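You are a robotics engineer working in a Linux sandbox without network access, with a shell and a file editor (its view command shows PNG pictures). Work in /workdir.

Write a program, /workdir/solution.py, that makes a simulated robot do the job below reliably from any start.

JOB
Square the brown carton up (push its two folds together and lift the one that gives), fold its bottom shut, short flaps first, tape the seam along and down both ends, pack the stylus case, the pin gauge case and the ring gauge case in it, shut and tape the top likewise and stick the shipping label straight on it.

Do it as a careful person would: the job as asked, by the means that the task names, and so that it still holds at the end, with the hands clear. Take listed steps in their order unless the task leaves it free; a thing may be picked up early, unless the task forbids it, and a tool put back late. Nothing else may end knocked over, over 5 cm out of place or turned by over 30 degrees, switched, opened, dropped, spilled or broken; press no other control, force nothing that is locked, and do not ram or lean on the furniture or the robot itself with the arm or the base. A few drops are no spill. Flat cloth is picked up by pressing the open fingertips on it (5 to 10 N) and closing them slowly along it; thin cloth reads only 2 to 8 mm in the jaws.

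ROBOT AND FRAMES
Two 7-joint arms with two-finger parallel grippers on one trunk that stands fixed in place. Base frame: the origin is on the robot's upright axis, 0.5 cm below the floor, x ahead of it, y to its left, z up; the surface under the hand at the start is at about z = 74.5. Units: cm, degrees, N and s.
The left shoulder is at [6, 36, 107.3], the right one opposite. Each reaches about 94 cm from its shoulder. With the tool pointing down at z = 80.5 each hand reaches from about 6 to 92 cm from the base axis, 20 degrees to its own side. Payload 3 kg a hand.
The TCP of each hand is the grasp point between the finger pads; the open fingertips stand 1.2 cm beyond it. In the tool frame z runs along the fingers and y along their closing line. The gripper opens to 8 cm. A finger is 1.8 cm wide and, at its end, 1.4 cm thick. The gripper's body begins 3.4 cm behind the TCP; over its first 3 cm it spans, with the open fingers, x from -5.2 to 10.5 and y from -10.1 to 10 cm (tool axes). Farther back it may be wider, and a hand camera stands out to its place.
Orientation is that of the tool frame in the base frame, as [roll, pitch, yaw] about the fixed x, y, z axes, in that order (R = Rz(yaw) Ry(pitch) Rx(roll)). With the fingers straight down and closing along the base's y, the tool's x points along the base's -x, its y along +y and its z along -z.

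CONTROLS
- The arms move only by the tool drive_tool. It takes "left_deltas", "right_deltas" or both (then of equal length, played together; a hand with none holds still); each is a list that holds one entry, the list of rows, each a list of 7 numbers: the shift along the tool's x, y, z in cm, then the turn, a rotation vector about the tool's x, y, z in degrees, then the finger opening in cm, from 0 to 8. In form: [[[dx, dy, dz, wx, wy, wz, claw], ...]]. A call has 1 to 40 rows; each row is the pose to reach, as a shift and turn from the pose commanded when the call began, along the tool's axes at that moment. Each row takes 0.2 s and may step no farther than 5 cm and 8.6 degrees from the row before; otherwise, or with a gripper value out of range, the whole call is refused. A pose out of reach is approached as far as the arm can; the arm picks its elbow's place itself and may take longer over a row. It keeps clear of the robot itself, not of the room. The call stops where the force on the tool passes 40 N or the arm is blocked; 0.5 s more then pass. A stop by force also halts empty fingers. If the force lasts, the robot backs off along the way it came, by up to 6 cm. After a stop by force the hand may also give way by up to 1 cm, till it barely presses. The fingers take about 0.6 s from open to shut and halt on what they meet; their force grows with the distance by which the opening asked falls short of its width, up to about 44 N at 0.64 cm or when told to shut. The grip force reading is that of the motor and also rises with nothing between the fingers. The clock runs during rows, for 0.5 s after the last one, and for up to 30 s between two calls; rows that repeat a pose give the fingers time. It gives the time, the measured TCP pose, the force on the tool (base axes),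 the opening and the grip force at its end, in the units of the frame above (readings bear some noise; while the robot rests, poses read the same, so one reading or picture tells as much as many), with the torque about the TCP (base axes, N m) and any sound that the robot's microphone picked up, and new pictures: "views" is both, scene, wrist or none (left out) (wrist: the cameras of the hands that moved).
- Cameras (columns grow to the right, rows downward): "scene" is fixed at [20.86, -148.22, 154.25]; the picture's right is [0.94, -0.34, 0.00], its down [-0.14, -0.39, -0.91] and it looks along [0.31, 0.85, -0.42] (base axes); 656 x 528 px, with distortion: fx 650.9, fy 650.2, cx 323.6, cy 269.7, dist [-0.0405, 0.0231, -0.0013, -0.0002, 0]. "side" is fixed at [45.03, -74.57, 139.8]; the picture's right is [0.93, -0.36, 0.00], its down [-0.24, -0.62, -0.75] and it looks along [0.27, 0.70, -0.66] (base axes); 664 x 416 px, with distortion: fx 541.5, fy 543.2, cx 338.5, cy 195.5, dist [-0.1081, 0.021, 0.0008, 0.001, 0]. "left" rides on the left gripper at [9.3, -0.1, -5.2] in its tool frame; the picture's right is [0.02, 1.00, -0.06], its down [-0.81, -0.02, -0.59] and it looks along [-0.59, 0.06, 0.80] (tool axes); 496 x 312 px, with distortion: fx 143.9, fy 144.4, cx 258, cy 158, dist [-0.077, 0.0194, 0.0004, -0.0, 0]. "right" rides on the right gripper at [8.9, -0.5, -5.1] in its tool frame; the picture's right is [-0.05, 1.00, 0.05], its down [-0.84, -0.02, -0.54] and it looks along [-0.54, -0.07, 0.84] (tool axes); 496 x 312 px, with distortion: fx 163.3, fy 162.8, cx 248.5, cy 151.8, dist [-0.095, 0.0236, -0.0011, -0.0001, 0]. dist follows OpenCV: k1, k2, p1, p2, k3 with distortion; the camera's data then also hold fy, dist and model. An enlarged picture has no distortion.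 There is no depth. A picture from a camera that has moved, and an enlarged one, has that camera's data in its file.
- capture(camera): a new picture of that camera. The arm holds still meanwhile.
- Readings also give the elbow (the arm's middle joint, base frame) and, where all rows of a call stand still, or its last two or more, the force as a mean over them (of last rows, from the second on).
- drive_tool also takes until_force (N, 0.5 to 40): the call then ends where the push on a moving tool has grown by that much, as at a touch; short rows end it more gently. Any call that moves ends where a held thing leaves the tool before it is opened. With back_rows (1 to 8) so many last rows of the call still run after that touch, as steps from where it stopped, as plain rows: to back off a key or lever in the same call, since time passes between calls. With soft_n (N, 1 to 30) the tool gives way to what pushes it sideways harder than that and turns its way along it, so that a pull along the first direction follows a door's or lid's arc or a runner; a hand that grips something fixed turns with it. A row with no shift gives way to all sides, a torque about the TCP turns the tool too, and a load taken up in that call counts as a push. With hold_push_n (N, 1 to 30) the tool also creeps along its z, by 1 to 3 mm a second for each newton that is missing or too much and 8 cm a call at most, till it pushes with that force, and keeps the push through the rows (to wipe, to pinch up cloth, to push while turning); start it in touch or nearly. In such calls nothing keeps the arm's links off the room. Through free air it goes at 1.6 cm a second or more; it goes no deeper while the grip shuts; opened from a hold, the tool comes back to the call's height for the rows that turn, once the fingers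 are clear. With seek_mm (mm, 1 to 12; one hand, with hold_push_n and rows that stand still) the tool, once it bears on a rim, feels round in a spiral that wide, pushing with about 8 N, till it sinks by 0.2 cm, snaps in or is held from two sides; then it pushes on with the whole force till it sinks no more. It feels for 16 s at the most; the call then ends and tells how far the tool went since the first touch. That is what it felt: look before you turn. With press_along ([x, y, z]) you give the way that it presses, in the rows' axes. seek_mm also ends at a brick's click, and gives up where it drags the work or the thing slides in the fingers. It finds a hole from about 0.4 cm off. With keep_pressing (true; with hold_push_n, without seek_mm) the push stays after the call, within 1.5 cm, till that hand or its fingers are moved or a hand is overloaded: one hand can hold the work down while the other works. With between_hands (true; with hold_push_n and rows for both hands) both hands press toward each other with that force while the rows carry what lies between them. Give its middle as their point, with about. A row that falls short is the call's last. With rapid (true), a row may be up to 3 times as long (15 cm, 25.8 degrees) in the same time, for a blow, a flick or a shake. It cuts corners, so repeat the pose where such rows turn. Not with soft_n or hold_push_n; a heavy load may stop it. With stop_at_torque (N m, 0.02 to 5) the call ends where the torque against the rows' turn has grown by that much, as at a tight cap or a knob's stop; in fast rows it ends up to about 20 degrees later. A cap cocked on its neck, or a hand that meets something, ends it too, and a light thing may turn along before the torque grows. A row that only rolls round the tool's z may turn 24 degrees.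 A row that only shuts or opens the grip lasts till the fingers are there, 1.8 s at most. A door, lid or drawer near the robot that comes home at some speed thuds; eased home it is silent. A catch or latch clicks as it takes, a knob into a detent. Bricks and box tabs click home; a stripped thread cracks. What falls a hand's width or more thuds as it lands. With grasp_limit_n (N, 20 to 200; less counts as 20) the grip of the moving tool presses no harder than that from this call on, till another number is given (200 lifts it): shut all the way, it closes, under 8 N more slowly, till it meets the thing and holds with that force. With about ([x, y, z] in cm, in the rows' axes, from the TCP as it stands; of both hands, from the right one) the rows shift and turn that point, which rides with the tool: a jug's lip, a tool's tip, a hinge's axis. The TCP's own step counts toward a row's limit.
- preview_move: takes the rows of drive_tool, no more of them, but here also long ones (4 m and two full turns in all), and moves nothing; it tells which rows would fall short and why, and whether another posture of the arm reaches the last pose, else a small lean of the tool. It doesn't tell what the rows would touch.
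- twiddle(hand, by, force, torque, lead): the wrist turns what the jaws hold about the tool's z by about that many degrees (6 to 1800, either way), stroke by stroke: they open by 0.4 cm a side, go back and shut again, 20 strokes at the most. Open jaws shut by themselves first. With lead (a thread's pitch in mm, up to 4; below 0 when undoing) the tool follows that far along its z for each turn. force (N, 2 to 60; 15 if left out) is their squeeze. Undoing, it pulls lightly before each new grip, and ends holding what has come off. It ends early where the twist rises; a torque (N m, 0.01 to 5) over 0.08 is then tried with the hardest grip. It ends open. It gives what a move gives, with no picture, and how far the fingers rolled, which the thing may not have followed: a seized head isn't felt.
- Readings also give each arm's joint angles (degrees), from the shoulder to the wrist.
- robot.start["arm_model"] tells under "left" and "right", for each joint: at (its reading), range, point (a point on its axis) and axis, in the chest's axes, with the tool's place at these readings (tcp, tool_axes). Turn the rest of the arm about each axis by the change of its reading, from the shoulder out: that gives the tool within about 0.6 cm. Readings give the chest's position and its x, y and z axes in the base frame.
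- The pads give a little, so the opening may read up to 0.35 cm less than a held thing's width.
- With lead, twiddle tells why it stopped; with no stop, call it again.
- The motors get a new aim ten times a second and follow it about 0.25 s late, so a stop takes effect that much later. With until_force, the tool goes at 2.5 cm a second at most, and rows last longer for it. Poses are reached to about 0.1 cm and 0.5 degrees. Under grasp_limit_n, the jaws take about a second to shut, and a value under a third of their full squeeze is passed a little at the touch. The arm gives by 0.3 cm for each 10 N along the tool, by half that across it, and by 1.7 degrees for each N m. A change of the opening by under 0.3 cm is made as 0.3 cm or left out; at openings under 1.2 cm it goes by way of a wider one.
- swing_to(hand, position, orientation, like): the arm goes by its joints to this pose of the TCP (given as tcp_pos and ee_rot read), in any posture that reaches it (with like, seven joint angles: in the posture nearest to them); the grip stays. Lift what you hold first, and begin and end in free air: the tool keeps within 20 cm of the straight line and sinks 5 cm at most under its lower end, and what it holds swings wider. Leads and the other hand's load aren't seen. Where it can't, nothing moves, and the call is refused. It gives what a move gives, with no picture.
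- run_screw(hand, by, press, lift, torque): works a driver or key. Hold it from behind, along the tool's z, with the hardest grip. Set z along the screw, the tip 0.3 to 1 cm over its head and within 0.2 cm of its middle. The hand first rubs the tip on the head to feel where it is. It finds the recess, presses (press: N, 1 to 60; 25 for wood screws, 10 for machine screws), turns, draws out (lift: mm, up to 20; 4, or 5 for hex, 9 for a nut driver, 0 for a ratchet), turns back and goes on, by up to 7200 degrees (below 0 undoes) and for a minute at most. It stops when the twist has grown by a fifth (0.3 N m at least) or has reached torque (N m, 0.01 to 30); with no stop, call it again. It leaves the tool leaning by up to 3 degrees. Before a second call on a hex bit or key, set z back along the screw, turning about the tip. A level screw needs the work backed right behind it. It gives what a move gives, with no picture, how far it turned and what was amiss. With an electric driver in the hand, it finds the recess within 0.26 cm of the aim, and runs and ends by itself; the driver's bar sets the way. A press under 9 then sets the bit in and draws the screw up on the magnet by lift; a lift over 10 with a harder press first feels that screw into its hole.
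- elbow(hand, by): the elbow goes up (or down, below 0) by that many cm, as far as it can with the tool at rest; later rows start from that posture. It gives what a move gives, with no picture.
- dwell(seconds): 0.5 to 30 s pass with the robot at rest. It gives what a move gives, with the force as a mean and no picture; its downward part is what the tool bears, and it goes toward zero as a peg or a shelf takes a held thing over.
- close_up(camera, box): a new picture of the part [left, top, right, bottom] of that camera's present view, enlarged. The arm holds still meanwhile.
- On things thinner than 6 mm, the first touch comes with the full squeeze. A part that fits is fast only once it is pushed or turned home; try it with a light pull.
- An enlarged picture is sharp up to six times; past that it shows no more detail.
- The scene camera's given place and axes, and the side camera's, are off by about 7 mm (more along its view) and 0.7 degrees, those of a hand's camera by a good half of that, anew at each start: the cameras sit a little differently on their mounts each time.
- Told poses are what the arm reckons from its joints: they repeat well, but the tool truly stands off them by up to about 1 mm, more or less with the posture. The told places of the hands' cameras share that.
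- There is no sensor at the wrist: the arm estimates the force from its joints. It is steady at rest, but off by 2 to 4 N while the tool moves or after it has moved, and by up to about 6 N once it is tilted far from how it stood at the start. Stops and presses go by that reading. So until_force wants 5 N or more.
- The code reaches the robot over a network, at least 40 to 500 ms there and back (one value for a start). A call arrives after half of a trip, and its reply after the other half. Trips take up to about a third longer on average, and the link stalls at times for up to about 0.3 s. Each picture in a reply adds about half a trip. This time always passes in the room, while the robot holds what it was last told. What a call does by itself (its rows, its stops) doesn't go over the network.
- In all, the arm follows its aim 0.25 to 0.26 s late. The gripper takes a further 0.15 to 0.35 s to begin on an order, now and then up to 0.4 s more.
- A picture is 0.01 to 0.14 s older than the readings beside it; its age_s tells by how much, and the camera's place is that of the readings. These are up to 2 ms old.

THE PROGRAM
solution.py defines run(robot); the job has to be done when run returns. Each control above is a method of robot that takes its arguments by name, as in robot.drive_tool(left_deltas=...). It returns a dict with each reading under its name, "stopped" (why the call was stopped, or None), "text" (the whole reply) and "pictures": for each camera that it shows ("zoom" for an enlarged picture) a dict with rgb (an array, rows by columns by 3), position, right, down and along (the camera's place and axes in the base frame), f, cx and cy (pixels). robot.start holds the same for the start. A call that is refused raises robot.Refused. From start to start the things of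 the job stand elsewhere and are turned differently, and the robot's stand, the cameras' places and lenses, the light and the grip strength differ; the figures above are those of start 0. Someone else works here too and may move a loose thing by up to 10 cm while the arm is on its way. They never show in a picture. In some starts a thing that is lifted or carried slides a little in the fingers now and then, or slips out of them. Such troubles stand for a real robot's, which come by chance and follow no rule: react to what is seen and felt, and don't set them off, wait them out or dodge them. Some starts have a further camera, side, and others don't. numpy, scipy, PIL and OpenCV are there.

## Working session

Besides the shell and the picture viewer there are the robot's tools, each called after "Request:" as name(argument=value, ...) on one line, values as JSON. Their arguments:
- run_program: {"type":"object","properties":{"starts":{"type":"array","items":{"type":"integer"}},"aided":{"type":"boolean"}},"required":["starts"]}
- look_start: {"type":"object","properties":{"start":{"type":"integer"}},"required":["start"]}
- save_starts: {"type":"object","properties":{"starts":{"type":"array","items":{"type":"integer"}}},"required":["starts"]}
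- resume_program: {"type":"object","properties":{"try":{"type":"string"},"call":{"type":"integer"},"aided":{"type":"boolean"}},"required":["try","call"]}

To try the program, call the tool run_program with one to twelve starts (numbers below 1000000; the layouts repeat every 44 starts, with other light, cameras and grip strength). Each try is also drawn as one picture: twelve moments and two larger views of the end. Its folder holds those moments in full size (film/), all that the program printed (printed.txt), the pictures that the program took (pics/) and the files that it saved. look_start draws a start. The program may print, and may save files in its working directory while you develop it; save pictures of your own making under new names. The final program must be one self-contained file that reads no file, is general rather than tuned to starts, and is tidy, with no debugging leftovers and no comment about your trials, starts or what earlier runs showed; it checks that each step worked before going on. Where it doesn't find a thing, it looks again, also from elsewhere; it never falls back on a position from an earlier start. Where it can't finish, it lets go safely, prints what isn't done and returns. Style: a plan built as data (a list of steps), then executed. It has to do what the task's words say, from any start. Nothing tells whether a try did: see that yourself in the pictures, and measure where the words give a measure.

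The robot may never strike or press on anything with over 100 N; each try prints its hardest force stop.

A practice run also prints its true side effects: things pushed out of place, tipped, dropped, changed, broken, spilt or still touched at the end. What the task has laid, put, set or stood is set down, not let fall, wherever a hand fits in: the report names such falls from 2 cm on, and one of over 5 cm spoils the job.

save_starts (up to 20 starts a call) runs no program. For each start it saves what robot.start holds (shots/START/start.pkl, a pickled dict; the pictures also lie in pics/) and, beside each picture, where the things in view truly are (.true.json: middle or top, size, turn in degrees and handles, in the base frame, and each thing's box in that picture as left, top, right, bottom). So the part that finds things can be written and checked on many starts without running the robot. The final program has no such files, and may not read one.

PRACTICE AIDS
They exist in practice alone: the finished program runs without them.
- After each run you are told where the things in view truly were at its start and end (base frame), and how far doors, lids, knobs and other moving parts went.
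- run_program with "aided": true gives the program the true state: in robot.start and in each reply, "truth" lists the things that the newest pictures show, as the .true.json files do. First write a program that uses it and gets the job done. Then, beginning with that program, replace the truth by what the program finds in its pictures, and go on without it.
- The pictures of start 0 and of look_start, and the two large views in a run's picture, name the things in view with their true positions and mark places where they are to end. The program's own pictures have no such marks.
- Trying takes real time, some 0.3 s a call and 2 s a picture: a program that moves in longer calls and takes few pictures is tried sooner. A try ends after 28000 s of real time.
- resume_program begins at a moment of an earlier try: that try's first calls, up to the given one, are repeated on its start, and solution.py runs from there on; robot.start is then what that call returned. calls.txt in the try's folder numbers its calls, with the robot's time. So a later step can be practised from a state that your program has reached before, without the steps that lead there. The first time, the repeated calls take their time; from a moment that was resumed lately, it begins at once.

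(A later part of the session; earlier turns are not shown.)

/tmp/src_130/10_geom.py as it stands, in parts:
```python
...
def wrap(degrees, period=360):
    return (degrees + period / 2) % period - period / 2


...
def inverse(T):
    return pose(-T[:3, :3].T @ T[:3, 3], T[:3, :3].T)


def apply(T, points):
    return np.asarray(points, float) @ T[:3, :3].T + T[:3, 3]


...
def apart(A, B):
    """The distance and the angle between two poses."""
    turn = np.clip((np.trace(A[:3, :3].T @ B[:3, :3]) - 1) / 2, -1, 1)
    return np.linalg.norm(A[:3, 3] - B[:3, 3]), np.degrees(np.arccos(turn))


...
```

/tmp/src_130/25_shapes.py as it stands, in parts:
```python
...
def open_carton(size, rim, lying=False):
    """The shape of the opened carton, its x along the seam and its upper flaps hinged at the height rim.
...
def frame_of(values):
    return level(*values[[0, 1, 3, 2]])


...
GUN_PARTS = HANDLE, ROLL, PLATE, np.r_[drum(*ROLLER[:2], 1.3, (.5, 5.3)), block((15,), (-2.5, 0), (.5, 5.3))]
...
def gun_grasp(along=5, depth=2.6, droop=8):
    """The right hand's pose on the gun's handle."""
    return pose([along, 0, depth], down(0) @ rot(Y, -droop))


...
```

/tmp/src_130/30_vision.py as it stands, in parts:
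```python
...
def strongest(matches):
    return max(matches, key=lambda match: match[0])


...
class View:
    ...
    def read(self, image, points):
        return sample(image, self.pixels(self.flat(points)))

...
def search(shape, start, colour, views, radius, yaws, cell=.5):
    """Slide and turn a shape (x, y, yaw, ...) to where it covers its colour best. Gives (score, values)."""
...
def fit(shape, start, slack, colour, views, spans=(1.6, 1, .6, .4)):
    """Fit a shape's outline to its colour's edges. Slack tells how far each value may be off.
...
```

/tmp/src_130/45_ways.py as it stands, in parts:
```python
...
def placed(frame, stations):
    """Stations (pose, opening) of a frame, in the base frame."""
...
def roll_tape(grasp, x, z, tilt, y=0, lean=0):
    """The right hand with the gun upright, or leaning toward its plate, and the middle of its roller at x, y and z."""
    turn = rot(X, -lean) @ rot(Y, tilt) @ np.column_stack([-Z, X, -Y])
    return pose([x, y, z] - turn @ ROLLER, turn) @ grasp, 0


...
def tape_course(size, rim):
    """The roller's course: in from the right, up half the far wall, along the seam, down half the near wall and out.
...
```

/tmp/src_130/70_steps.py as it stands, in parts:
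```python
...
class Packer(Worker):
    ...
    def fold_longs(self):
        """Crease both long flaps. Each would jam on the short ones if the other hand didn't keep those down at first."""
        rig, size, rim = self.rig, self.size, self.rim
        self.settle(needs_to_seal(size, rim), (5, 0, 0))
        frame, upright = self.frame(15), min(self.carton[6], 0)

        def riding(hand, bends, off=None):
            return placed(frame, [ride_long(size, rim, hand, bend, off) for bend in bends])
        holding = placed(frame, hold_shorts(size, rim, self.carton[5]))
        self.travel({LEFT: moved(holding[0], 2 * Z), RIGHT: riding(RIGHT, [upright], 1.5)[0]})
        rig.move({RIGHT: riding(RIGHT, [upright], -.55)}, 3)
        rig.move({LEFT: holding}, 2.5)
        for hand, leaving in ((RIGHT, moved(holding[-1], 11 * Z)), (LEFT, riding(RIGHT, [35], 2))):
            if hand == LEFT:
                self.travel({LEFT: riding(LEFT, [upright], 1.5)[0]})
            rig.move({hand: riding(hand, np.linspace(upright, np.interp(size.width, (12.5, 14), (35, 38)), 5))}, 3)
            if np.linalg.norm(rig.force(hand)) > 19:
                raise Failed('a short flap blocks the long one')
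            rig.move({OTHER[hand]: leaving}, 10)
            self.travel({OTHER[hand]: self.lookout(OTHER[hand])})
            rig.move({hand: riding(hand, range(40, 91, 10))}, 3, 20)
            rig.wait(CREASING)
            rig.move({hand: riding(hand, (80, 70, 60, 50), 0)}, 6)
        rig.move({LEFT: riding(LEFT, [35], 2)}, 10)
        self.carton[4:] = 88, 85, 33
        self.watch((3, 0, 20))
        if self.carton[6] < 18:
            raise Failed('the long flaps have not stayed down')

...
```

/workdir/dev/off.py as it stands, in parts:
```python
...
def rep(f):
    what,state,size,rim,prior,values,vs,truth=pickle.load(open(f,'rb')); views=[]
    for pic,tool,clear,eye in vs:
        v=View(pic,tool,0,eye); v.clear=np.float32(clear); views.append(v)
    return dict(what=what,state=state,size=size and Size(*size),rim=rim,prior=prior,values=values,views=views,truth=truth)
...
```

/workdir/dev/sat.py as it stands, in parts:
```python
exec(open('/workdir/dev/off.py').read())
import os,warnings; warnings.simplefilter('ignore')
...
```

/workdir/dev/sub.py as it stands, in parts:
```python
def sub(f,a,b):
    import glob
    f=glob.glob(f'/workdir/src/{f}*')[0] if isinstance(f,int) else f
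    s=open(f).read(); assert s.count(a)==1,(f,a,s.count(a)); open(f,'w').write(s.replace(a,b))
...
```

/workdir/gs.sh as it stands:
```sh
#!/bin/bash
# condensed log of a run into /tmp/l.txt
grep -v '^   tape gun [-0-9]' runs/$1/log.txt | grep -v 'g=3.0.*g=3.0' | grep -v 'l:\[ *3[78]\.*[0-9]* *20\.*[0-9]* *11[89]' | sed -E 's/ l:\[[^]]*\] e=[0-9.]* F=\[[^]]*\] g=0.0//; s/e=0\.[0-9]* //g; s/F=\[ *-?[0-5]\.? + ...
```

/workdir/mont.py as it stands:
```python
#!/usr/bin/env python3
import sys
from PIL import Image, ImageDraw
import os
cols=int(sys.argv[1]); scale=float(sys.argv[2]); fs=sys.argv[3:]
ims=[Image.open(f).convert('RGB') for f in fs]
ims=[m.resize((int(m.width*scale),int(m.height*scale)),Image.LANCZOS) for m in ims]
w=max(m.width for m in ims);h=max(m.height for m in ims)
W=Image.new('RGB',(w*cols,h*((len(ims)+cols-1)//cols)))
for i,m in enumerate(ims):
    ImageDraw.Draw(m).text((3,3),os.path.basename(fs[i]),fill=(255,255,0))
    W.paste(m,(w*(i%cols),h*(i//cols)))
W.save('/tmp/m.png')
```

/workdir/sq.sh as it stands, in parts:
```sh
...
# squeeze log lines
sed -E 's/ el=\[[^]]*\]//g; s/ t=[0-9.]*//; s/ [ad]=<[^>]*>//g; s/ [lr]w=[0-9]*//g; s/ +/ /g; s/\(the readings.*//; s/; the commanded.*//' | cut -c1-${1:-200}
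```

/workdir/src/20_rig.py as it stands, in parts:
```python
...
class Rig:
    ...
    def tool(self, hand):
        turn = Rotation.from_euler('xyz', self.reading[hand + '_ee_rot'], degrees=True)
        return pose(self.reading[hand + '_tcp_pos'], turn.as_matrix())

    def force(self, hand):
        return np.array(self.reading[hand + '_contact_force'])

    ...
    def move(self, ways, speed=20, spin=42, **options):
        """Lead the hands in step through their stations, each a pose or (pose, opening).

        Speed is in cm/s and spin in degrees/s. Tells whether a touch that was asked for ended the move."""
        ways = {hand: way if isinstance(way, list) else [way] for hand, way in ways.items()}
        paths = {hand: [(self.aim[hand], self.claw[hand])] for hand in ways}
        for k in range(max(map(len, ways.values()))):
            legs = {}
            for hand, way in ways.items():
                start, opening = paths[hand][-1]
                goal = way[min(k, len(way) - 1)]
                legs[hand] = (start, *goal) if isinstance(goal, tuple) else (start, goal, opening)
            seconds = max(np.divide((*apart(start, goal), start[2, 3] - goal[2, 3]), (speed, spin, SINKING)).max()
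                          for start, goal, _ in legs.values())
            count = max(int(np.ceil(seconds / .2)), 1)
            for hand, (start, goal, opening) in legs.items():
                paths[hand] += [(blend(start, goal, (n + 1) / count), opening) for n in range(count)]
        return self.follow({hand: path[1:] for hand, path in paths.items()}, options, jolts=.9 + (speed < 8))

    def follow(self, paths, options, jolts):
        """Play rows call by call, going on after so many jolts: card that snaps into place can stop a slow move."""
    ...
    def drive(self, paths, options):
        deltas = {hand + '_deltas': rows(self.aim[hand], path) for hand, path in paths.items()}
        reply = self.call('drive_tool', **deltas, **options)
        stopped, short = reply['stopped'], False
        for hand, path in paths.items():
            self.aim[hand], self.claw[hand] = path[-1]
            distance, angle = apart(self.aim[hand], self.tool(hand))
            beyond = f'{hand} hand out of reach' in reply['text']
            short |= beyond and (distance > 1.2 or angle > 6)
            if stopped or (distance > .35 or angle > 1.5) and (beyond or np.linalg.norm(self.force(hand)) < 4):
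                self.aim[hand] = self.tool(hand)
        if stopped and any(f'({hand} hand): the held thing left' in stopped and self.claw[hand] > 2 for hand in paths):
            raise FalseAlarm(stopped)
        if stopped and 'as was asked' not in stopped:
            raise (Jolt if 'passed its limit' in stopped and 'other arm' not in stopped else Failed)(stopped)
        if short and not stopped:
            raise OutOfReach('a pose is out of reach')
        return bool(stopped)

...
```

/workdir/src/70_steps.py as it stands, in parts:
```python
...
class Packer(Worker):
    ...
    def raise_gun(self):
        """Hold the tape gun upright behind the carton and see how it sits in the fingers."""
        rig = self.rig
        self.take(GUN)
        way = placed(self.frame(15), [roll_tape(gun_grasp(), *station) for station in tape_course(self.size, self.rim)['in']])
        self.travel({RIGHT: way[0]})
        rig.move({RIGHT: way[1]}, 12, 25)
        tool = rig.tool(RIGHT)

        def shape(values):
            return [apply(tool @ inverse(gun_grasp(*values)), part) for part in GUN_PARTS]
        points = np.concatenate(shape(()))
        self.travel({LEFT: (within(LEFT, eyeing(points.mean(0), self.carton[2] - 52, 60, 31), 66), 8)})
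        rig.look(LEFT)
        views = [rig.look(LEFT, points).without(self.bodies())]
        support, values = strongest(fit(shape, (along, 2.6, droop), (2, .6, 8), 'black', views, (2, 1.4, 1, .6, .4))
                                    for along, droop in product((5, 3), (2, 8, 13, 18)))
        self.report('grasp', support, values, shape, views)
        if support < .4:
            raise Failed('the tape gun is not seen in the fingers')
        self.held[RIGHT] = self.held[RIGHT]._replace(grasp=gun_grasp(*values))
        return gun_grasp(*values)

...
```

```bash
cd /workdir && d=$(ls -d runs/13* | tail -1); echo $d; grep "r:\[\|==\|!!\|swing" $d/log.txt | sed -E 's/ l:\[[^]]*\] e=[0-9.]* F=\[[^]]*\] g=[0-9.]* a=<[^>]*> d=<[^>]*>//; s/ t=[0-9.]*//; s/ e=[0-9.]*//' | cut -c1-135
```

```text
runs/132_start111
== 7 tape the bottom (call 173)
#174 r:[ 83.6 -59.1 96 ] F=[-3 0 1] g=8.0 a=<-0.2,0.0,-0.2> d=<-0.24,-0.10,0.01>  
#177 r:[ 85.8 -58 77.8] F=[ 0 -1 -0] g=6.0 a=<-0.1,0.0,-0.3> d=<-0.26,-0.13,0.00> q=[ 131 -81 -131 66 -49 25 -52]  
#178 r:[ 85.9 -58 77.9] F=[-2 1 3] g=2.4 a=<0.3,0.3,-0.4> d=<-0.24,-0.15,0.08> q=[ 131 -81 -130 65 -48 26 -53]  stopped in row 4 (right
#179 r:[ 85.8 -58.1 77.9] F=[-0 1 1] g=2.2 a=<0.3,0.4,0.1> d=<-0.06,-0.01,0.00> q=[ 131 -81 -130 65 -48 26 -53]  
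#180 r:[ 72.3 -54.4 78 ] F=[ 0 -0 2] g=2.2 a=<0.3,0.3,-0.2> d=<-0.05,-0.02,0.04>  
#181 r:[ 72.3 -54.4 78 ] F=[ 1 -1 -0] g=6.0 a=<0.3,-0.1,-0.1> d=<-0.06,-0.02,0.04>  
#182 r:[ 72.3 -54.4 81.9] F=[ 0 -1 1] g=6.0 a=<0.2,-0.1,-0.2> d=<-0.04,-0.01,-0.05>  
#183 r:[ 79 -48.1 91.8] F=[-2 1 0] g=8.0 a=<0.1,0.1,-0.1> d=<-0.01,0.09,-0.06> q=[ 132 -56 -126 80 -42 61 -34]  
#184 r:[ 78.9 -48.3 113.2] F=[-1 1 -2] g=8.0 a=<0.1,0.2,-0.1> d=<-0.06,-0.08,-0.06> q=[ 135 -48 -118 61 -36 85 -38]  
#185 swing right [-35.  24.  30.  82.  -6.  72. -49.]
#186 r:[ 79 -48.2 92 ] F=[0 1 1] g=8.0 a=<-0.0,-0.3,0.1> d=<0.09,0.00,0.10>  
#189 r:[ 80 -49 91.9] F=[-1 2 -0] g=8.0 a=<0.1,-0.1,-0.1> d=<0.09,-0.01,0.02>  
#192 r:[ 80 -49 80.9] F=[-2 -1 0] g=6.0 a=<0.1,-0.1,-0.2> d=<0.08,-0.01,0.03>  
#193 r:[ 80.4 -48.5 77 ] F=[-0 0 0] g=6.0 a=<0.1,-0.1,-0.2> d=<0.10,0.03,0.04>  
#194 r:[ 80.4 -48.6 77 ] F=[-1 0 -1] g=2.2 a=<0.1,-0.2,0.2> d=<0.10,-0.03,0.01>  
#195 r:[ 80.4 -48.6 77 ] F=[-1 0 -2] g=2.2 a=<-0.1,-0.1,0.3> d=<0.09,-0.02,0.01>  
#196 r:[ 80.2 -48.8 82.9] F=[ 2 1 -4] g=2.2 a=<-0.4,0.1,0.3> d=<0.11,-0.02,0.01>  
#197 r:[ 71.1 -4.2 102.8] F=[-4 1 -4] g=2.2 a=<-0.1,-0.3,0.2> d=<-0.01,-0.02,-0.00>  
#198 r:[ 70.4 3.8 104.6] F=[-4 2 -2] g=2.2 a=<0.0,-0.2,-0.1> d=<0.05,-0.00,-0.03>  
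#208 r:[ 68.3 3.5 105 ] F=[-4 1 -3] g=2.2 a=<-0.1,-0.0,-0.1> d=<-0.03,-0.13,-0.01>  
#209 r:[ 67.9 3.5 105 ] F=[-4 2 -4] g=2.2 a=<-0.1,0.0,-0.0> d=<0.02,-0.08,0.02>  
#210 r:[ 67.6 3.4 105 ] F=[-2 3 -4] g=2.2 a=<0.0,-0.6,-0.2> d=<0.06,-0.06,0.06>  
#211 r:[ 67.3 3.4 105.1] F=[ 1 3 -4] g=2.2 a=<0.0,-1.6,-0.2> d=<0.13,-0.04,0.11>  heard: rip
#212 r:[ 66.5 3.2 109.3] F=[ 2 2 -4] g=2.2 a=<-0.0,-2.2,-0.3> d=<0.18,-0.14,0.10>  heard: rip
#213 r:[ 60.2 2.7 111.4] F=[-3 2 -4] g=2.2 a=<-0.0,-0.1,-0.1> d=<-0.04,-0.08,0.05>  
#214 r:[ 60.2 2.7 111.2] F=[-4 2 -4] g=2.2 a=<0.0,0.0,0.0> d=<-0.09,-0.06,0.04>  
#215 r:[ 60.2 2.7 111 ] F=[-4 2 -3] g=2.2 a=<0.0,0.0,-0.1> d=<-0.11,-0.04,0.01>  
#216 r:[ 60.2 2.8 110.9] F=[-5 3 -3] g=2.2 a=<0.0,0.0,0.0> d=<-0.08,-0.03,0.07>  
#217 r:[ 60.2 2.7 110.7] F=[-3 2 -2] g=2.2 a=<0.0,-0.1,0.0> d=<-0.08,-0.05,0.13>  
#218 r:[ 60.2 2.7 110.7] F=[-3 1 5] g=2.2 a=<0.0,-0.1,-0.1> d=<-0.10,-0.05,0.33>  heard: rip
#219 r:[ 60.2 2.7 110.7] F=[-5 1 10] g=2.2 a=<0.0,0.0,0.0> d=<-0.07,-0.04,0.52>  
#226 r:[ 41.3 0.8 110.3] F=[-4 1 -1] g=2.2 a=<-0.2,0.3,-0.2> d=<-0.15,-0.07,0.10>  heard: rip, rip, rip, rip
#227 r:[ 25 -0.4 102.8] F=[-3 1 -4] g=2.2 a=<-0.0,-0.2,0.2> d=<-0.03,-0.07,-0.08> q=[ 30 -29 18 174 133 67 -32]  
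#228 r:[ 24.1 -0.5 101.3] F=[-4 1 -3] g=2.2 a=<0.0,-0.2,0.1> d=<-0.06,-0.11,-0.07> q=[ 52 -25 -5 174 133 62 -45]  
#229 r:[ 24.5 -0.5 101.3] F=[-5 1 -3] g=2.2 a=<0.0,-0.2,0.1> d=<-0.06,-0.12,-0.02> q=[ 51 -24 -5 173 132 63 -45]  
#230 r:[ 24.9 -0.4 101.2] F=[-5 2 -2] g=2.2 a=<0.0,-0.2,0.1> d=<-0.02,-0.08,-0.10> q=[ 51 -23 -5 173 132 63 -45]  
#231 r:[ 25.2 -0.4 101.3] F=[-8 2 -3] g=2.2 a=<-0.1,0.2,0.1> d=<-0.15,-0.13,-0.04> q=[ 51 -23 -6 172 131 63 -44]  heard: rip
#232 r:[24.1 -0.6 95.1] F=[-11 0 -0] g=2.2 a=<-0.2,0.7,0.5> d=<-0.25,-0.18,-0.10> q=[ 49 -7 -6 172 134 76 -64]  heard: rip, rip
#233 r:[ 34 0.5 104.2] F=[-10 2 -4] g=2.2 a=<-0.1,1.3,0.3> d=<-0.30,-0.08,-0.05>  heard: snap
#234 r:[ 30.4 -8.6 102.1] F=[-3 2 -3] g=2.2 a=<0.2,-0.2,0.3> d=<-0.08,-0.11,-0.06> q=[ 42 -37 -6 171 84 41 24]  
== 8 put the tape gun back (call 235)
#236 r:[ 75.3 -44.6 84.8] F=[-1 3 -5] g=2.2 a=<-0.3,-0.2,0.0> d=<0.04,0.00,0.11>  
#237 r:[ 80.4 -48.7 80 ] F=[-1 3 -4] g=2.2 a=<0.1,-0.1,-0.2> d=<0.09,-0.04,0.11>  
#238 r:[ 80.4 -48.7 76.9] F=[-1 1 -3] g=2.2 a=<-0.0,-0.1,0.1> d=<0.10,-0.03,0.14>  
#239 r:[ 80.4 -48.6 76.9] F=[ 0 2 -1] g=5.2 a=<0.0,-0.2,0.3> d=<0.13,-0.01,0.11>  
#240 r:[ 79.7 -49.3 82.8] F=[-3 2 -1] g=5.2 a=<-0.0,-0.2,0.3> d=<0.06,-0.06,0.14>  
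#241 r:[ 38 -26.5 114.3] F=[0 1 1] g=0.0 a=<-0.1,-0.3,0.2> d=<0.01,-0.11,-0.04>  
== 9 turn the carton over (call 243)
#244 r:[40.2 -9.1 83.7] F=[-3 1 1] g=3.0 a=<0.0,-0.1,0.1> d=<0.05,-0.10,0.01>  
#245 r:[42.4 -6.5 83.7] F=[-10 -5 1] g=3.0 a=<-0.2,0.0,0.3> d=<-0.13,-0.39,-0.03> el=[ 5 -14 132]  
#246 r:[ 52.7 -11.2 93.3] F=[-5 -4 1] g=3.0 a=<0.3,-0.3,0.2> d=<0.07,-0.35,0.07>  
#247 r:[ 52.6 -11.2 91.1] F=[-3 -3 1] g=3.0 a=<-0.0,-0.2,-0.0> d=<0.11,-0.31,0.08>  
#248 r:[ 52.6 -11.1 85.4] F=[-3 -3 0] g=3.0 a=<0.2,-0.2,-0.0> d=<0.15,-0.27,0.09>  
#249 r:[ 52.6 -11.1 83.4] F=[-4 -1 2] g=3.0 a=<0.1,-0.3,-0.0> d=<0.15,-0.30,0.07>  
#250 r:[ 51.8 -14.7 83.4] F=[-4 2 -0] g=6.0 a=<0.1,-0.3,-0.1> d=<0.06,-0.11,0.06>  
#251 r:[ 38 -26.4 114.4] F=[ 0 2 -0] g=0.0 a=<-0.2,-0.2,0.1> d=<-0.05,-0.02,0.04>  
== end (call 253)
```

```bash
cd /workdir && cat > /tmp/e.py <<'E'
exec(open('dev/sub.py').read())
sub(20,'''        return self.follow({hand: path[1:] for hand, path in paths.items()}, options, jolts=.9 + (speed < 8))
''','''        touched = self.follow({hand: path[1:] for hand, path in paths.items()}, options, jolts=.9 + (speed < 8))
        for hand, path in paths.items():  # a long, fast move ends in free air, where it shows how far the rows have drifted
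            distance, angle = apart(self.aim[hand], self.tool(hand))
            if speed > 11 and apart(path[0][0], path[-1][0])[0] > 3 and (distance > .25 or angle > .6):
                self.aim[hand] = self.tool(hand)
        return touched
''')
sub(20,'''            if stopped or (distance > .35 or angle > 1.5) and (beyond or np.linalg.norm(self.force(hand)) < 4):''','''            if stopped or beyond and (distance > .35 or angle > 1.5):''')
E
python3 /tmp/e.py; cat src/90_plan.py; ./gs.sh 130_start110 >/dev/null; awk '/== 17/{c++} c==1' /tmp/l.txt | cut -c1-120 | head -40; ./gs.sh 130_start118 >/dev/null; awk '/== 16/{c++} /== 17/{d++} c==1&&d<2' /tmp/l.txt | cut -c1-120 | tail -32
```

```text
# ---------------------------------------------------------------- the plan

Step = namedtuple('Step', 'what action arguments needed', defaults=[(), True])
PLAN = [
    Step('measure the flat carton', Packer.measure_carton),
    Step('survey the bench', Packer.survey_bench),
    Step('clear room for the work', Packer.clear_bench, needed=False),
    Step('square the carton up', Packer.square_up),
    Step('stand it bottom up', Packer.stand_up),
    Step('fold the short bottom flaps', Packer.fold_shorts),
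    Step('fold the long bottom flaps', Packer.fold_longs),
    Step('tape the bottom', Packer.tape_seam),
    Step('put the tape gun back', Packer.return_gun),
    Step('turn the carton over', Packer.turn_over),
    Step('spread the top flaps', Packer.spread_top),
    Step('pack the stylus case', Packer.pack, (STYLI,)),
    Step('pack the pin gauge case', Packer.pack, (PINS,)),
    Step('pack the ring gauge case', Packer.pack, (RING,)),
    Step('raise the top flaps', Packer.gather_top),
    Step('fold the short top flaps', Packer.fold_shorts),
    Step('fold the long top flaps', Packer.fold_longs),
    Step('tape the top', Packer.tape_seam),
    Step('put the tape gun back', Packer.return_gun, needed=False),
    Step('peel the label off the feeder', Packer.fetch_label),
    Step('stick the label on', Packer.stick_label),
    Step('press the label down', Packer.smooth_label),
    Step('take the hands clear', Packer.rest),
]
ATTEMPTS = 8
MISHAPS = Failed, ValueError, LookupError, ArithmeticError, cv2.error


def attempt(what, action, *arguments):
    """Do something, and tell whether it worked."""
    try:
        action(*arguments)
    except MISHAPS as failure:
        print(f'Could not {what}: {failure}.')
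        return False
    return True


def carry_out(packer, step):
    """Try a step until it works, stepping back after each failure, and tell whether it did."""
    for count in range(ATTEMPTS):
        packer.attempt = count
        if attempt(step.what, step.action, packer, *step.arguments):
            return True
        if not any(attempt('step back', packer.recover) for _ in range(3)):
            break
    return False


def run(robot):
    packer = Packer(robot)
    for done, step in enumerate(PLAN):
        if not carry_out(packer, step) and step.needed:
            print('Not done: ' + '; '.join(left.what for left in PLAN[done:]) + '.')
            return
== 17 tape the top (call 382)
#383 r:[ 58.9 -46.5 91.1] g=8.0 
 tape gun found 1.78 54.38 -45.73 349.47 1.01 0.00 
#386 r:[ 58.9 -46.6 80 ] g=6.0 
#387 r:[ 59.5 -46.7 76.1] g=6.0 
#388 r:[ 59.5 -46.7 76.1] g=2.2 
#389 r:[ 59.5 -46.7 76.1] F=[-3 0 6] g=2.2 
#390 r:[ 59.1 -46.7 82 ] g=2.2 
#391 r:[ 75.8 -9.1 101.9] F=[ 2 2 -6] g=2.2 
#392 r:[ 74.2 -1.6 103.7] g=2.2 
#393 l:[ 60.6 8.8 107.4] g=8.0 
 grasp 0.54 6.05 2.58 10.36 
#396 l:[50.4 -6.7 91.7] g=8.0 
#397 l:[50.4 -7.1 84.4] F=[-1 0 9] g=1.5 
#398 l:[50.4 -7.1 84.3] F=[-4 3 18] g=1.5 
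#400 l:[50.4 -7.1 84.3] F=[-2 4 20] g=1.5 
#401 l:[50.5 -7.1 84.3] e=1.01 F=[-4 6 24] g=1.5 
#402 r:[72.2 -2 96 ] F=[ 3 2 -6] g=2.2 
#403 r:[71.8 -2.1 96 ] g=2.2 
#404 r:[71.5 -2.1 96 ] F=[ 6 2 -6] g=2.2 
#405 r:[71.2 -2.2 96.1] F=[ 8 3 -5] g=2.2 heard: rip
#406 r:[70.4 -2.5 99.9] F=[ 8 3 -6] g=2.3 heard: snap, rip, rip
#407 r:[ 64.7 -3.6 102.2] F=[ 9 4 -1] g=2.3 heard: rip
#408 r:[ 64.7 -3.6 102.1] F=[8 4 0] g=2.3 
#409 r:[ 64.7 -3.6 102.1] F=[8 3 6] g=2.3 
#410 r:[ 64.7 -3.6 101.8] F=[9 3 5] g=2.4 
#411 r:[ 64.7 -3.6 101.5] F=[8 2 1] g=2.4 
#412 r:[ 64.8 -3.7 101.1] F=[ 9 3 -3] g=2.4 heard: rip
#413 r:[ 64.7 -3.7 100.9] F=[ 9 3 -2] g=2.4 
#414 r:[ 64.7 -3.7 100.8] F=[ 8 2 -4] g=2.4 
#415 r:[ 64.7 -3.6 100.5] F=[ 9 2 -4] g=2.4 
#416 r:[ 64.7 -3.7 100.3] F=[ 9 3 -4] g=2.4 
#417 r:[ 64.7 -3.7 100.1] F=[ 9 2 -4] g=2.4 
!! Failed('the right hand feels nothing where it should') ['tape_seam:1969', 'press:277']
#421 l:[50.4 -7.1 84.4] e=1.08 g=3.0 r:[ 64.6 -3.6 100 ] g=2.2 
#422 l:[50.1 -7 88.2] e=1.12 g=3.0 r:[ 64.6 -3.6 102 ] F=[ 4 1 -6] g=2.2 
#423 r:[ 60.4 -46.8 79 ] g=2.2 heard: snap
#424 r:[ 60.4 -46.9 76.1] g=2.2 
#425 r:[ 60.4 -46.9 76.1] g=5.2 
#426 r:[ 59.4 -46.6 81.8] g=5.2 
#391 l:[62.2 -4.6 90.2] g=7.9 
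#392 r:[ 62 -10.8 92.6] g=7.9 
#393 r:[ 44.1 -35.5 113.7] g=0.0 
#394 l:[62.2 -8 84.7] F=[ 1 1 10] g=8.0 
#396 l:[62.1 -5.8 89.4] g=7.9 
#397 l:[62.2 -4.2 92.7] g=7.9 
#398 
 carton 0.89 62.22 -7.57 -0.44 89.69 85.00 29.93 
== 17 tape the top (call 400)
#401 r:[ 67.2 -54.8 91.2] g=8.0 
 tape gun found 1.75 63.96 -51.36 313.76 1.02 0.00 
#404 r:[ 67 -54.6 80.2] g=6.0 
#405 r:[ 67.3 -55 76.2] g=6.0 
#406 r:[ 67.3 -55 76.2] g=2.2 
#407 r:[ 67.3 -54.9 76.2] g=2.2 
#408 r:[ 67.1 -54.7 82.2] g=2.2 
#409 r:[ 80.4 -15.9 102.1] g=2.2 
#410 r:[ 80.5 -7.5 103.9] g=2.2 
#411 l:[ 69.6 5.6 107.6] g=8.0 
 grasp 0.75 4.64 2.40 8.82 
#414 l:[53.6 -7 93.2] g=8.0 
#415 l:[53.6 -7.8 86.3] e=1.27 F=[-6 -1 27] g=1.6 
#416 l:[53.6 -7.8 86.2] e=1.60 F=[-6 3 32] g=1.6 
!! Failed('a long flap has not gone down') ['tape_seam:1963']
#419 l:[53.7 -7.5 85.5] F=[ 2 2 21] g=3.0 r:[ 80.5 -7.5 104 ] g=2.2 
#420 l:[53.3 -7.4 89.6] g=3.0 r:[ 80.6 -7.5 105.9] g=2.2 
#421 r:[ 67.3 -54.8 79.1] g=2.2 
#422 r:[ 67.2 -54.9 76.2] g=2.2 TOUCH
#423 r:[ 67.2 -54.9 76.2] g=5.2 
#424 r:[ 66.6 -54.2 82.2] g=5.2 
#425 r:[ 44.4 -35.4 113.6] g=0.0 
 carton 0.88 62.11 -9.20 7.81 89.81 85.00 29.83 
```

```bash
cd /workdir && ./mont.py 3 1 runs/130_start110/fit_*_grasp.jpg runs/130_start111/fit_*_grasp.jpg; grep -h "   grasp" runs/12[4-9]*/log.txt runs/130*/log.txt | awk '{print $2,$3,$4,$5}' | sort -n | awk 'NR<16{print} {n++; a[n]=$1} END{print n, a[int(n/2)]}'
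```

```text
0.52 4.98 2.53 8.12
0.54 6.05 2.58 10.36
0.56 5.23 2.66 8.15
0.57 4.78 2.53 8.20
0.57 5.00 2.36 7.79
0.58 4.48 2.57 16.08
0.58 4.60 2.44 7.74
0.58 4.91 2.68 16.43
0.58 5.00 2.51 7.49
0.59 4.51 2.71 7.01
0.59 4.72 2.76 7.11
0.59 5.02 2.51 8.65
0.60 5.22 3.01 8.49
0.61 4.61 2.64 7.79
0.61 4.81 2.66 10.26
86 0.69
```

View /tmp/m.png

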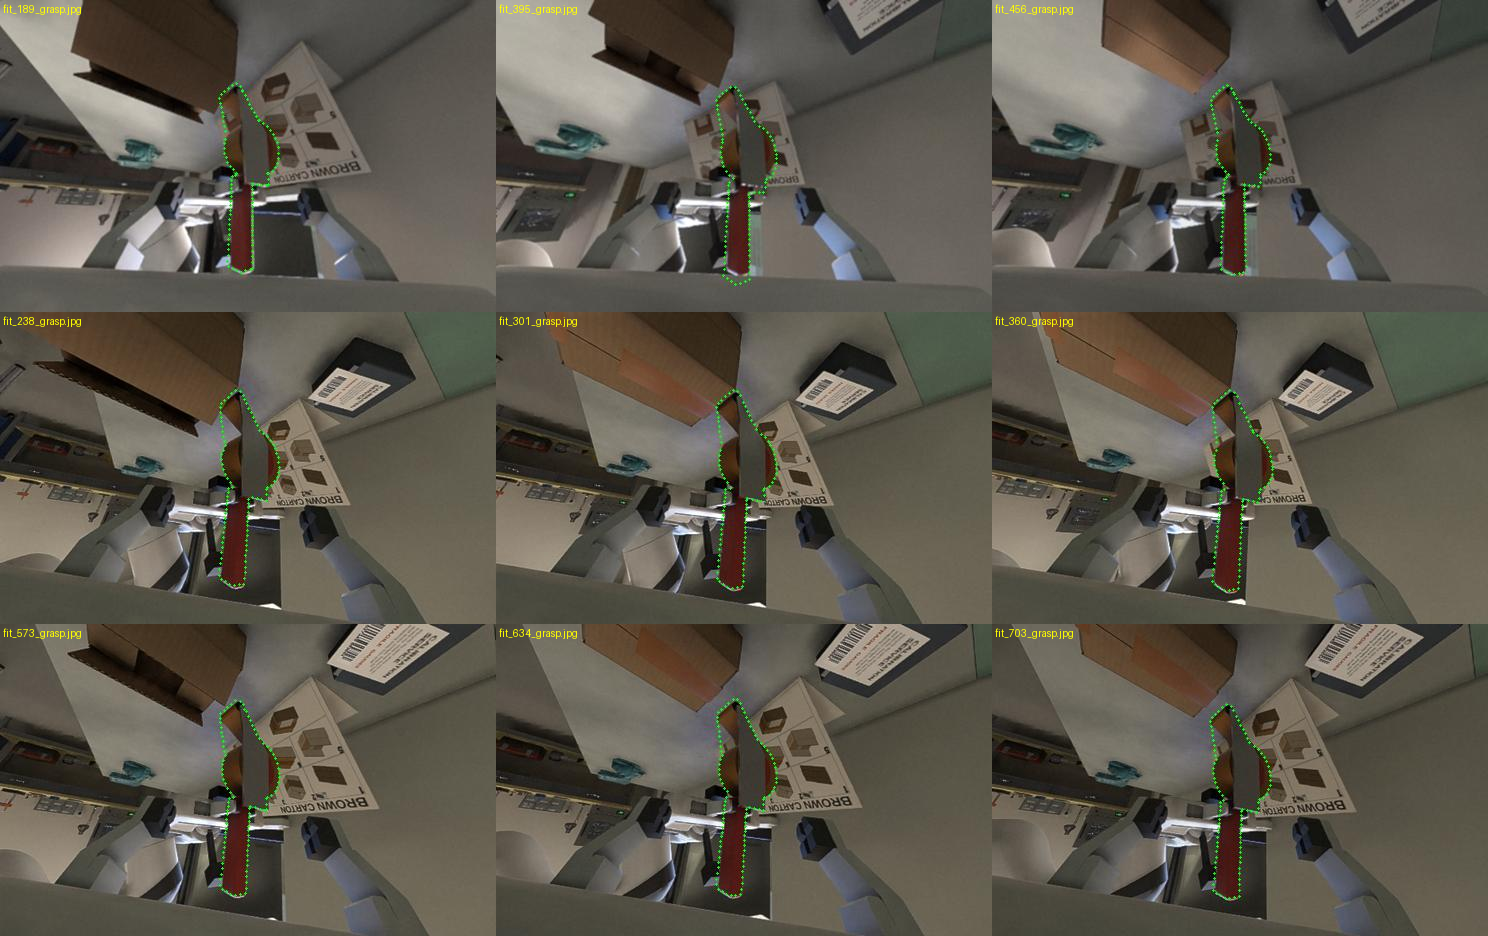

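```bash
cd /workdir && nproc && cat > /tmp/t2.py <<'E'
exec(open('/workdir/dev/off.py').read())
from multiprocessing import Pool
def g(f):
    r=rep(f); c=r['prior'].copy(); c[2]=15+wrap(c[2]-15,180)
    tool=placed(frame_of(c),roll_tape(gun_grasp(),*tape_course(r['size'],r['rim'])['in'][1]))[0]
    shape=lambda v:[apply(tool@inverse(gun_grasp(*v)),p) for p in GUN_PARTS]
    a=strongest(fit(shape,(al,2.6,d),(2,.6,8),'black',r['views'],(2,1.4,1,.6,.4)) for al,d in product((5,3),(2,8,13,18)))
    b=strongest(fit(shape,(al,2.6,d),(1,.4,6),'black',r['views'],(1.2,.8,.6,.4,.4)) for al,d in product((5,4,3),(2,8,13,18)))
    return f[14:],a,b
def w(f):
    r=rep(f)
    if r['size'] is None: return None
    st=r['state']; shape=flat_carton if st=='flat' else open_carton(r['size'],r['rim'],st=='lying'); views=r['views']
    slack=np.where(abs(r['values'][4:]-r['prior'][4:])>1e-6,[10,15,20],0)
    guesses=np.unique(r['prior']+np.outer((-.7,0,.7),(0,0,0,0,*slack)),axis=0)
    starts=[r['prior']]+[search(shape,q,'card',views,12,range(-36,37,6),1)[1] for q in guesses]
    s,v=strongest(fit(shape,q,(3,3,15,0,*slack),'card',views,(3,2,1.4,1,.6,.4)) for q in starts)
    s0=fit(shape,r['values'],(.01,0,0,0,0,0,0),'card',views,(.4,))[0]
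    return f[14:],s0,s,v-r['values']
with Pool(4) as P:
    R=P.map(g,sorted(glob.glob('/workdir/runs/12[4-9]*/rep_*_grasp.pkl')+glob.glob('/workdir/runs/130*/rep_*_grasp.pkl')))
    for f,a,b in R:
        if (abs(a[1]-b[1])>[.25,.2,1.2]).any(): print(f,round(a[0],2),a[1],round(b[0],2),b[1])
    for k in (1,2): print(np.mean([r[k][0] for r in R]),np.mean([r[k][1] for r in R],0),np.std([r[k][1] for r in R],0))
    R=[r for r in P.map(w,sorted(glob.glob('/workdir/runs/129*/rep_*_carton.pkl')+glob.glob('/workdir/runs/130*/rep_*_carton.pkl'))) if r]
    print(len(R),np.mean([r[1] for r in R]),np.mean([r[2] for r in R]),sorted(round(r[2],2) for r in R)[:10])
    for f,s0,s,d in R:
        if (abs(d[:3])>[.4,.4,2]).any() and '113' not in f[:14]: print(f,round(s0,2),round(s,2),d)
E
OMP_NUM_THREADS=1 timeout 570 python3 /tmp/t2.py 2>&1 | cut -c1-200 | tail -40
```

```text
2
124_start108/rep_360_grasp.pkl 0.64 [ 4.89  2.71 14.85] 0.68 [ 4.91  2.62 16.31]
129_start100/rep_401_grasp.pkl 0.62 [4.99 2.37 7.96] 0.65 [4.98 2.54 6.75]
129_start101/rep_445_grasp.pkl 0.63 [5.13 2.5  8.09] 0.65 [5.21 2.55 9.45]
130_start110/rep_395_grasp.pkl 0.54 [5.66 2.58 9.62] 0.52 [4.95 2.52 7.2 ]
130_start110/rep_456_grasp.pkl 0.54 [5.92 2.58 9.36] 0.56 [5.15 2.59 6.69]
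130_start111/rep_703_grasp.pkl 0.67 [4.68 2.69 7.12] 0.69 [4.42 2.66 7.5 ]
130_start117/rep_243_grasp.pkl 0.7 [4.71 2.34 6.7 ] 0.75 [4.64 2.28 8.2 ]
0.6801635117587301 [4.87 2.54 9.78] [0.27 0.14 3.41]
0.6871836682139315 [4.84 2.54 9.83] [0.24 0.13 3.43]
512 0.7335624440034875 0.7551195514316291 [np.float64(0.57), np.float64(0.57), np.float64(0.57), np.float64(0.57), np.float64(0.58), np.float64(0.58), np.float64(0.58), np.float64(0.59), np.float64(0.
```

```bash
cd /workdir && cat > /tmp/e.py <<'E'
exec(open('dev/sub.py').read())
sub(70,'''(2, .6, 8), 'black', views, (2, 1.4, 1, .6, .4))
                                    for along, droop in product((5, 3), (2, 8, 13, 18)))''','''(1, .4, 6), 'black', views, (1.2, .8, .6, .4, .4))
                                    for along, droop in product((5, 4, 3), (2, 8, 13, 18)))''')
E
python3 /tmp/e.py; sed -n '/^def push_short/,/^def roll_tape/p' src/45_ways.py; for r in 124 129 130; do for d in runs/${r}_*; do awk '/== (7|17) tape/{if(last!=$2)printf "%s ", c; last=$2} /^   carton/{c=$9}' $d/log.txt; echo -n "| "; done; echo; done; ls runs/130_start118/pics | grep -A1 scene; ls runs/12*_start102/pics | grep -A1 "scene\|:"
```

```text
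def push_short(size, rim, hand, bend, off=0.):
    """One fingertip rolls on a short flap, the other stands round the sharp corner so that the carton can't turn away.

    The fingertip bears beside the flap's middle until the carton is square, and nearer to it from then on.
    At the top of the carton, which is square already, both fingertips bear on the flap."""
    inward, opening = -SIDE[hand] * X, size.width / 2 - 1.5 + np.clip(off - 1.2, 0, 1.5)
    along, push = inward * sin(bend) + Z * cos(bend), inward * cos(bend) - Z * sin(bend)
    turn = leaning(inward, 68)
    aside, yaw = (2.2, np.interp(bend, (17, 40), (10, -1))) if rim > size.height + 1 else (-opening / 2, 0)
    hinge = (rim - .4) * Z + SIDE[hand] * ([size.length / 2 + .2, aside, 0] + opening / 2 * heading(90 + yaw))
    edge = hinge + 3.2 * along - (.4 + off + 1.4 * sin(max(22 - bend, 0))) * push
    return pose(edge - turn @ [-.7, 0, 1], rot(Z, yaw) @ turn), opening


def hold_down(span, flap, rest, last, side):
    """The way of a hand whose two fingertips follow the edges of two facing flaps down from their rest.

    Where the edges stand farther apart than the fingertips, one of them is brought in first."""
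    def edge(y, bend):
        return y * (span / 2 + .2) * Y + rot(X, y * bend) @ [0, .2 * y, flap - .1] - .45 * Z

    def gap(first, second):
        return edge(side, first) - edge(-side, second)

    def astride(first, second):
        across = gap(first, second)
        return pose(edge(side, first) - across / 2, axes(side * np.cross(across, X), -X)) @ pose(-FINGERTIP * Z)
    ahead = next((bend for bend in np.arange(rest, 75) if np.linalg.norm(gap(bend, rest)) < 9.1), 75)
    poised = shifted(astride(ahead, rest), -edge(side, ahead))
    bends = [(max(bend, ahead), bend) for bend in rest + (last - rest) * np.linspace(0, 1, 32) ** 2]
    gaps = np.linalg.norm([gap(*pair) for pair in bends], axis=1)
    return ([(pose(edge(side, bend), rot(X, -6 * side)) @ poised, 8) for bend in np.linspace(rest - 2, ahead, 6)]
            + [(astride(*pair), opening) for pair, opening in zip(bends, np.clip(8 + gaps - gaps[0], 1.5, 8))])


def hold_shorts(size, rim, rest=60):
    return placed(level(0, max(size.width / 2 - 4.2, 2.85), rim - .4, -90), hold_down(size.length, size.flap, rest, 95, -1))


def hold_longs(size, rim, rest=40):
    """The hand leans away from the carton's middle, to leave room for the arm with the gun."""
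    lean = pose(FINGERTIP * Z, rot(Y, -6)) @ pose(-FINGERTIP * Z)
    way = placed(pose([1.8 - size.length / 2, 0, rim]), hold_down(size.width, size.flap, rest, 90, 1))
    return [(T @ lean, opening) for T, opening in way]


def ride_long(size, rim, hand, bend, off=None):
    """A hand's fingers lying on a long flap's edge. They bear down on it, which keeps the carton from tipping."""
    inward = -SIDE[hand] * Y
    along, push = inward * sin(bend) + Z * cos(bend), inward * cos(bend) - Z * sin(bend)
    turn = leaning(inward, np.interp(bend, (10, 45, 70, 90), (86, 72, 62, 46)))
    off = -np.interp(bend, (12, 30, 50, 80), (.8, .5, .3, .2)) if off is None else off
    point = -(size.width / 2 + .2) * inward + (rim + off) * Z + size.flap * along - .2 * push
    return pose(point - turn @ [-.9, 0, .2], turn), 8


def roll_tape(grasp, x, z, tilt, y=0, lean=0):
50.52 29.40 | 48.97 | 49.00 28.54 | 49.73 29.44 | 49.64 29.02 | 49.41 28.43 | 18.28 28.01 | 50.23 28.58 | 48.30 29.14 | 47.60 28.00 | 49.06 27.63 | 48.35 26.87 | 
49.08 29.02 | 42.09 29.35 | 48.43 28.48 | 48.16 27.33 | | 47.42 26.52 | 49.65 26.11 | 51.66 28.59 | 47.92 27.91 | 34.27 31.06 | 48.14 28.75 | 48.26 27.73 | 
50.19 28.98 | 50.48 29.11 | 47.51 30.00 | 46.38 31.18 | 50.25 28.26 | | 49.29 29.98 | 48.89 30.16 | 47.62 29.01 | 49.67 27.41 | 48.63 29.93 | 48.42 27.83 | 
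000_scene.json
000_scene.png
000_side.json
--
076_scene.json
076_scene.png
077_zoom.json
000_scene.json
000_scene.png
000_side.json
--
420_scene.json
420_scene.png
421_zoom.json
```

```bash
cd /workdir; grep -n "product((5, 4, 3)" src/70_steps.py; sed -i 's/self.carton\[4:\] = 88, 85, 33/self.carton[4:] = 88, 85, 39/' src/70_steps.py; ls runs/130_start118/fit_39[89]* runs/130_start118/fit_400* runs/130_start118/fit_42*; ./mont.py 2 1.2 runs/130_start118/pics/077_zoom.png runs/130_start118/fit_413_grasp.jpg runs/130_start118/fit_399_carton.jpg runs/130_start118/fit_400_carton.jpg; grep -h "^#41[1456] " runs/130_start118/log.txt; grep -m1 "   carton" runs/130_start118/log.txt;  grep -m1 "   carton" runs/129_start102/log.txt; for d in runs/130_* runs/129_*; do grep -m1 "   carton" $d/log.txt | awk '{printf "%s ", $9}'; done
```

```text
197:                                    for along, droop in product((5, 4, 3), (2, 8, 13, 18)))
runs/130_start118/fit_399_carton.jpg
runs/130_start118/fit_400_carton.jpg
runs/130_start118/fit_426_carton.jpg
runs/130_start118/fit_427_carton.jpg
#411 t=978.0 l:[ 69.6 5.6 107.6] e=0.09 F=[ 2 0 -0] g=8.0  
#414 t=982.0 l:[53.6 -7 93.2] e=0.14 F=[ 3 -3 2] g=8.0  
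#415 t=990.6 l:[53.6 -7.8 86.3] e=1.27 F=[-6 -1 27] g=1.6 el=[ 16 14 129]  
#416 t=991.6 l:[53.6 -7.8 86.2] e=1.60 F=[-6 3 32] g=1.6 el=[ 17 14 129]  
   carton 0.99 72.23 -29.69 -107.55 73.70 34.93 24.05 14.17 
   carton 0.96 72.81 -4.56 -79.74 74.56 32.75 24.94 15.48 
12.70 15.04 12.75 13.32 15.00 13.82 14.86 14.19 13.80 14.10 14.17 14.22 14.05 15.05 15.48 13.07 14.07 14.57 12.90 15.30 15.05 14.22 14.12 
```

View /tmp/m.png

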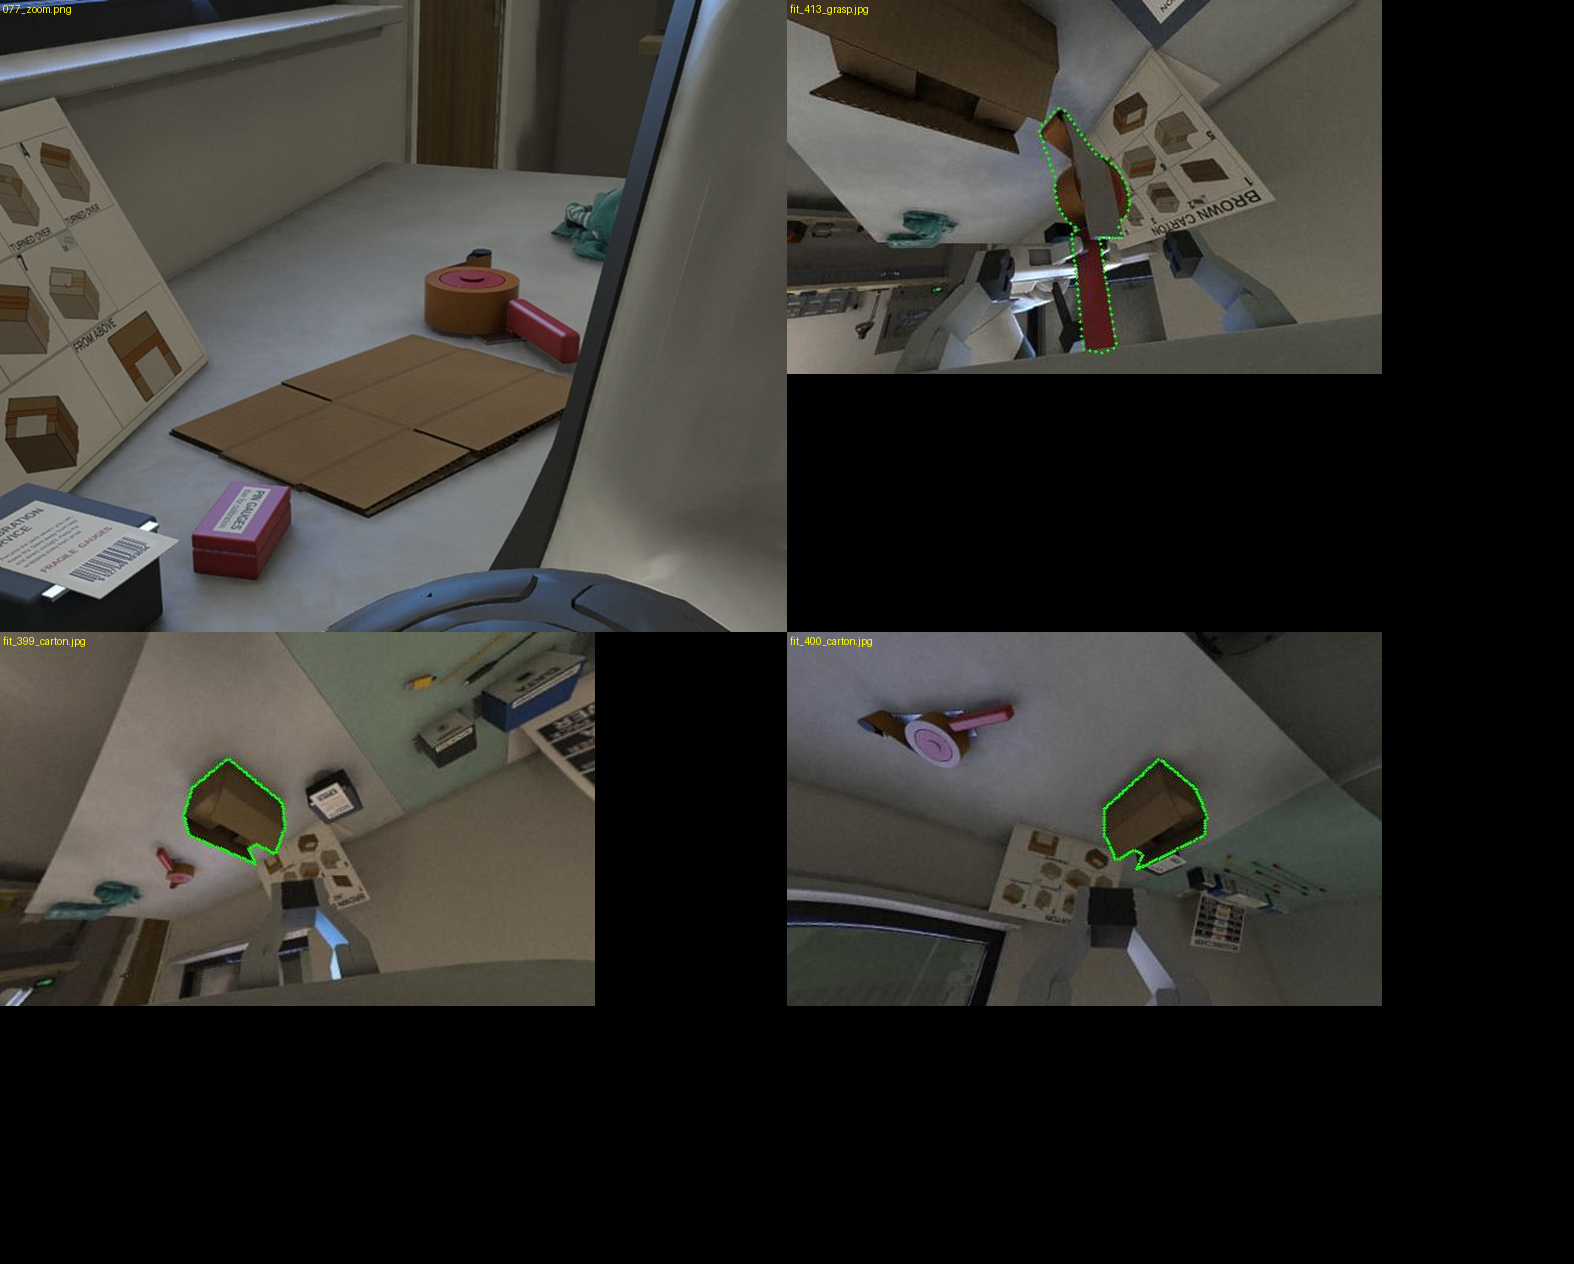

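```bash
cd /workdir && ls runs/130_start118/pics | grep "^41[0-9].*png\|^42[0-9].*png"; grep -n '!!' runs/130_start118/log.txt | cut -c1-200; grep -n "88, 85, 39" src/70_steps.py; ./mont.py 1 1 runs/130_start118/pics/417_zoom.png
```

```text
417_left.png
418_right.png
427_left.png
428_right.png
62:!! Failed('stopped in row 5 (left hand): the held thing left the tool; the commanded pose is now the measured one') ['clear_bench:1789', 'set_aside:1662', 'set_down:1532', 'move:229']
183:!! Failed('stopped in row 9 (right hand): the held thing left the tool; the commanded pose is now the measured one') ['tape_seam:1942', 'raise_gun:1917', 'travel:1325', 'move:229']
413:!! Failed('a long flap has not gone down') ['tape_seam:1963']
176:        self.carton[4:] = 88, 85, 39Traceback (most recent call last):
  File "/workdir/./mont.py", line 6, in <module>
    ims=[Image.open(f).convert('RGB') for f in fs]
         ~~~~~~~~~~^^^
    fp = builtins.open(filename, "rb")
FileNotFoundError: [Errno 2] No such file or directory: 'runs/130_start118/pics/417_zoom.png'
```

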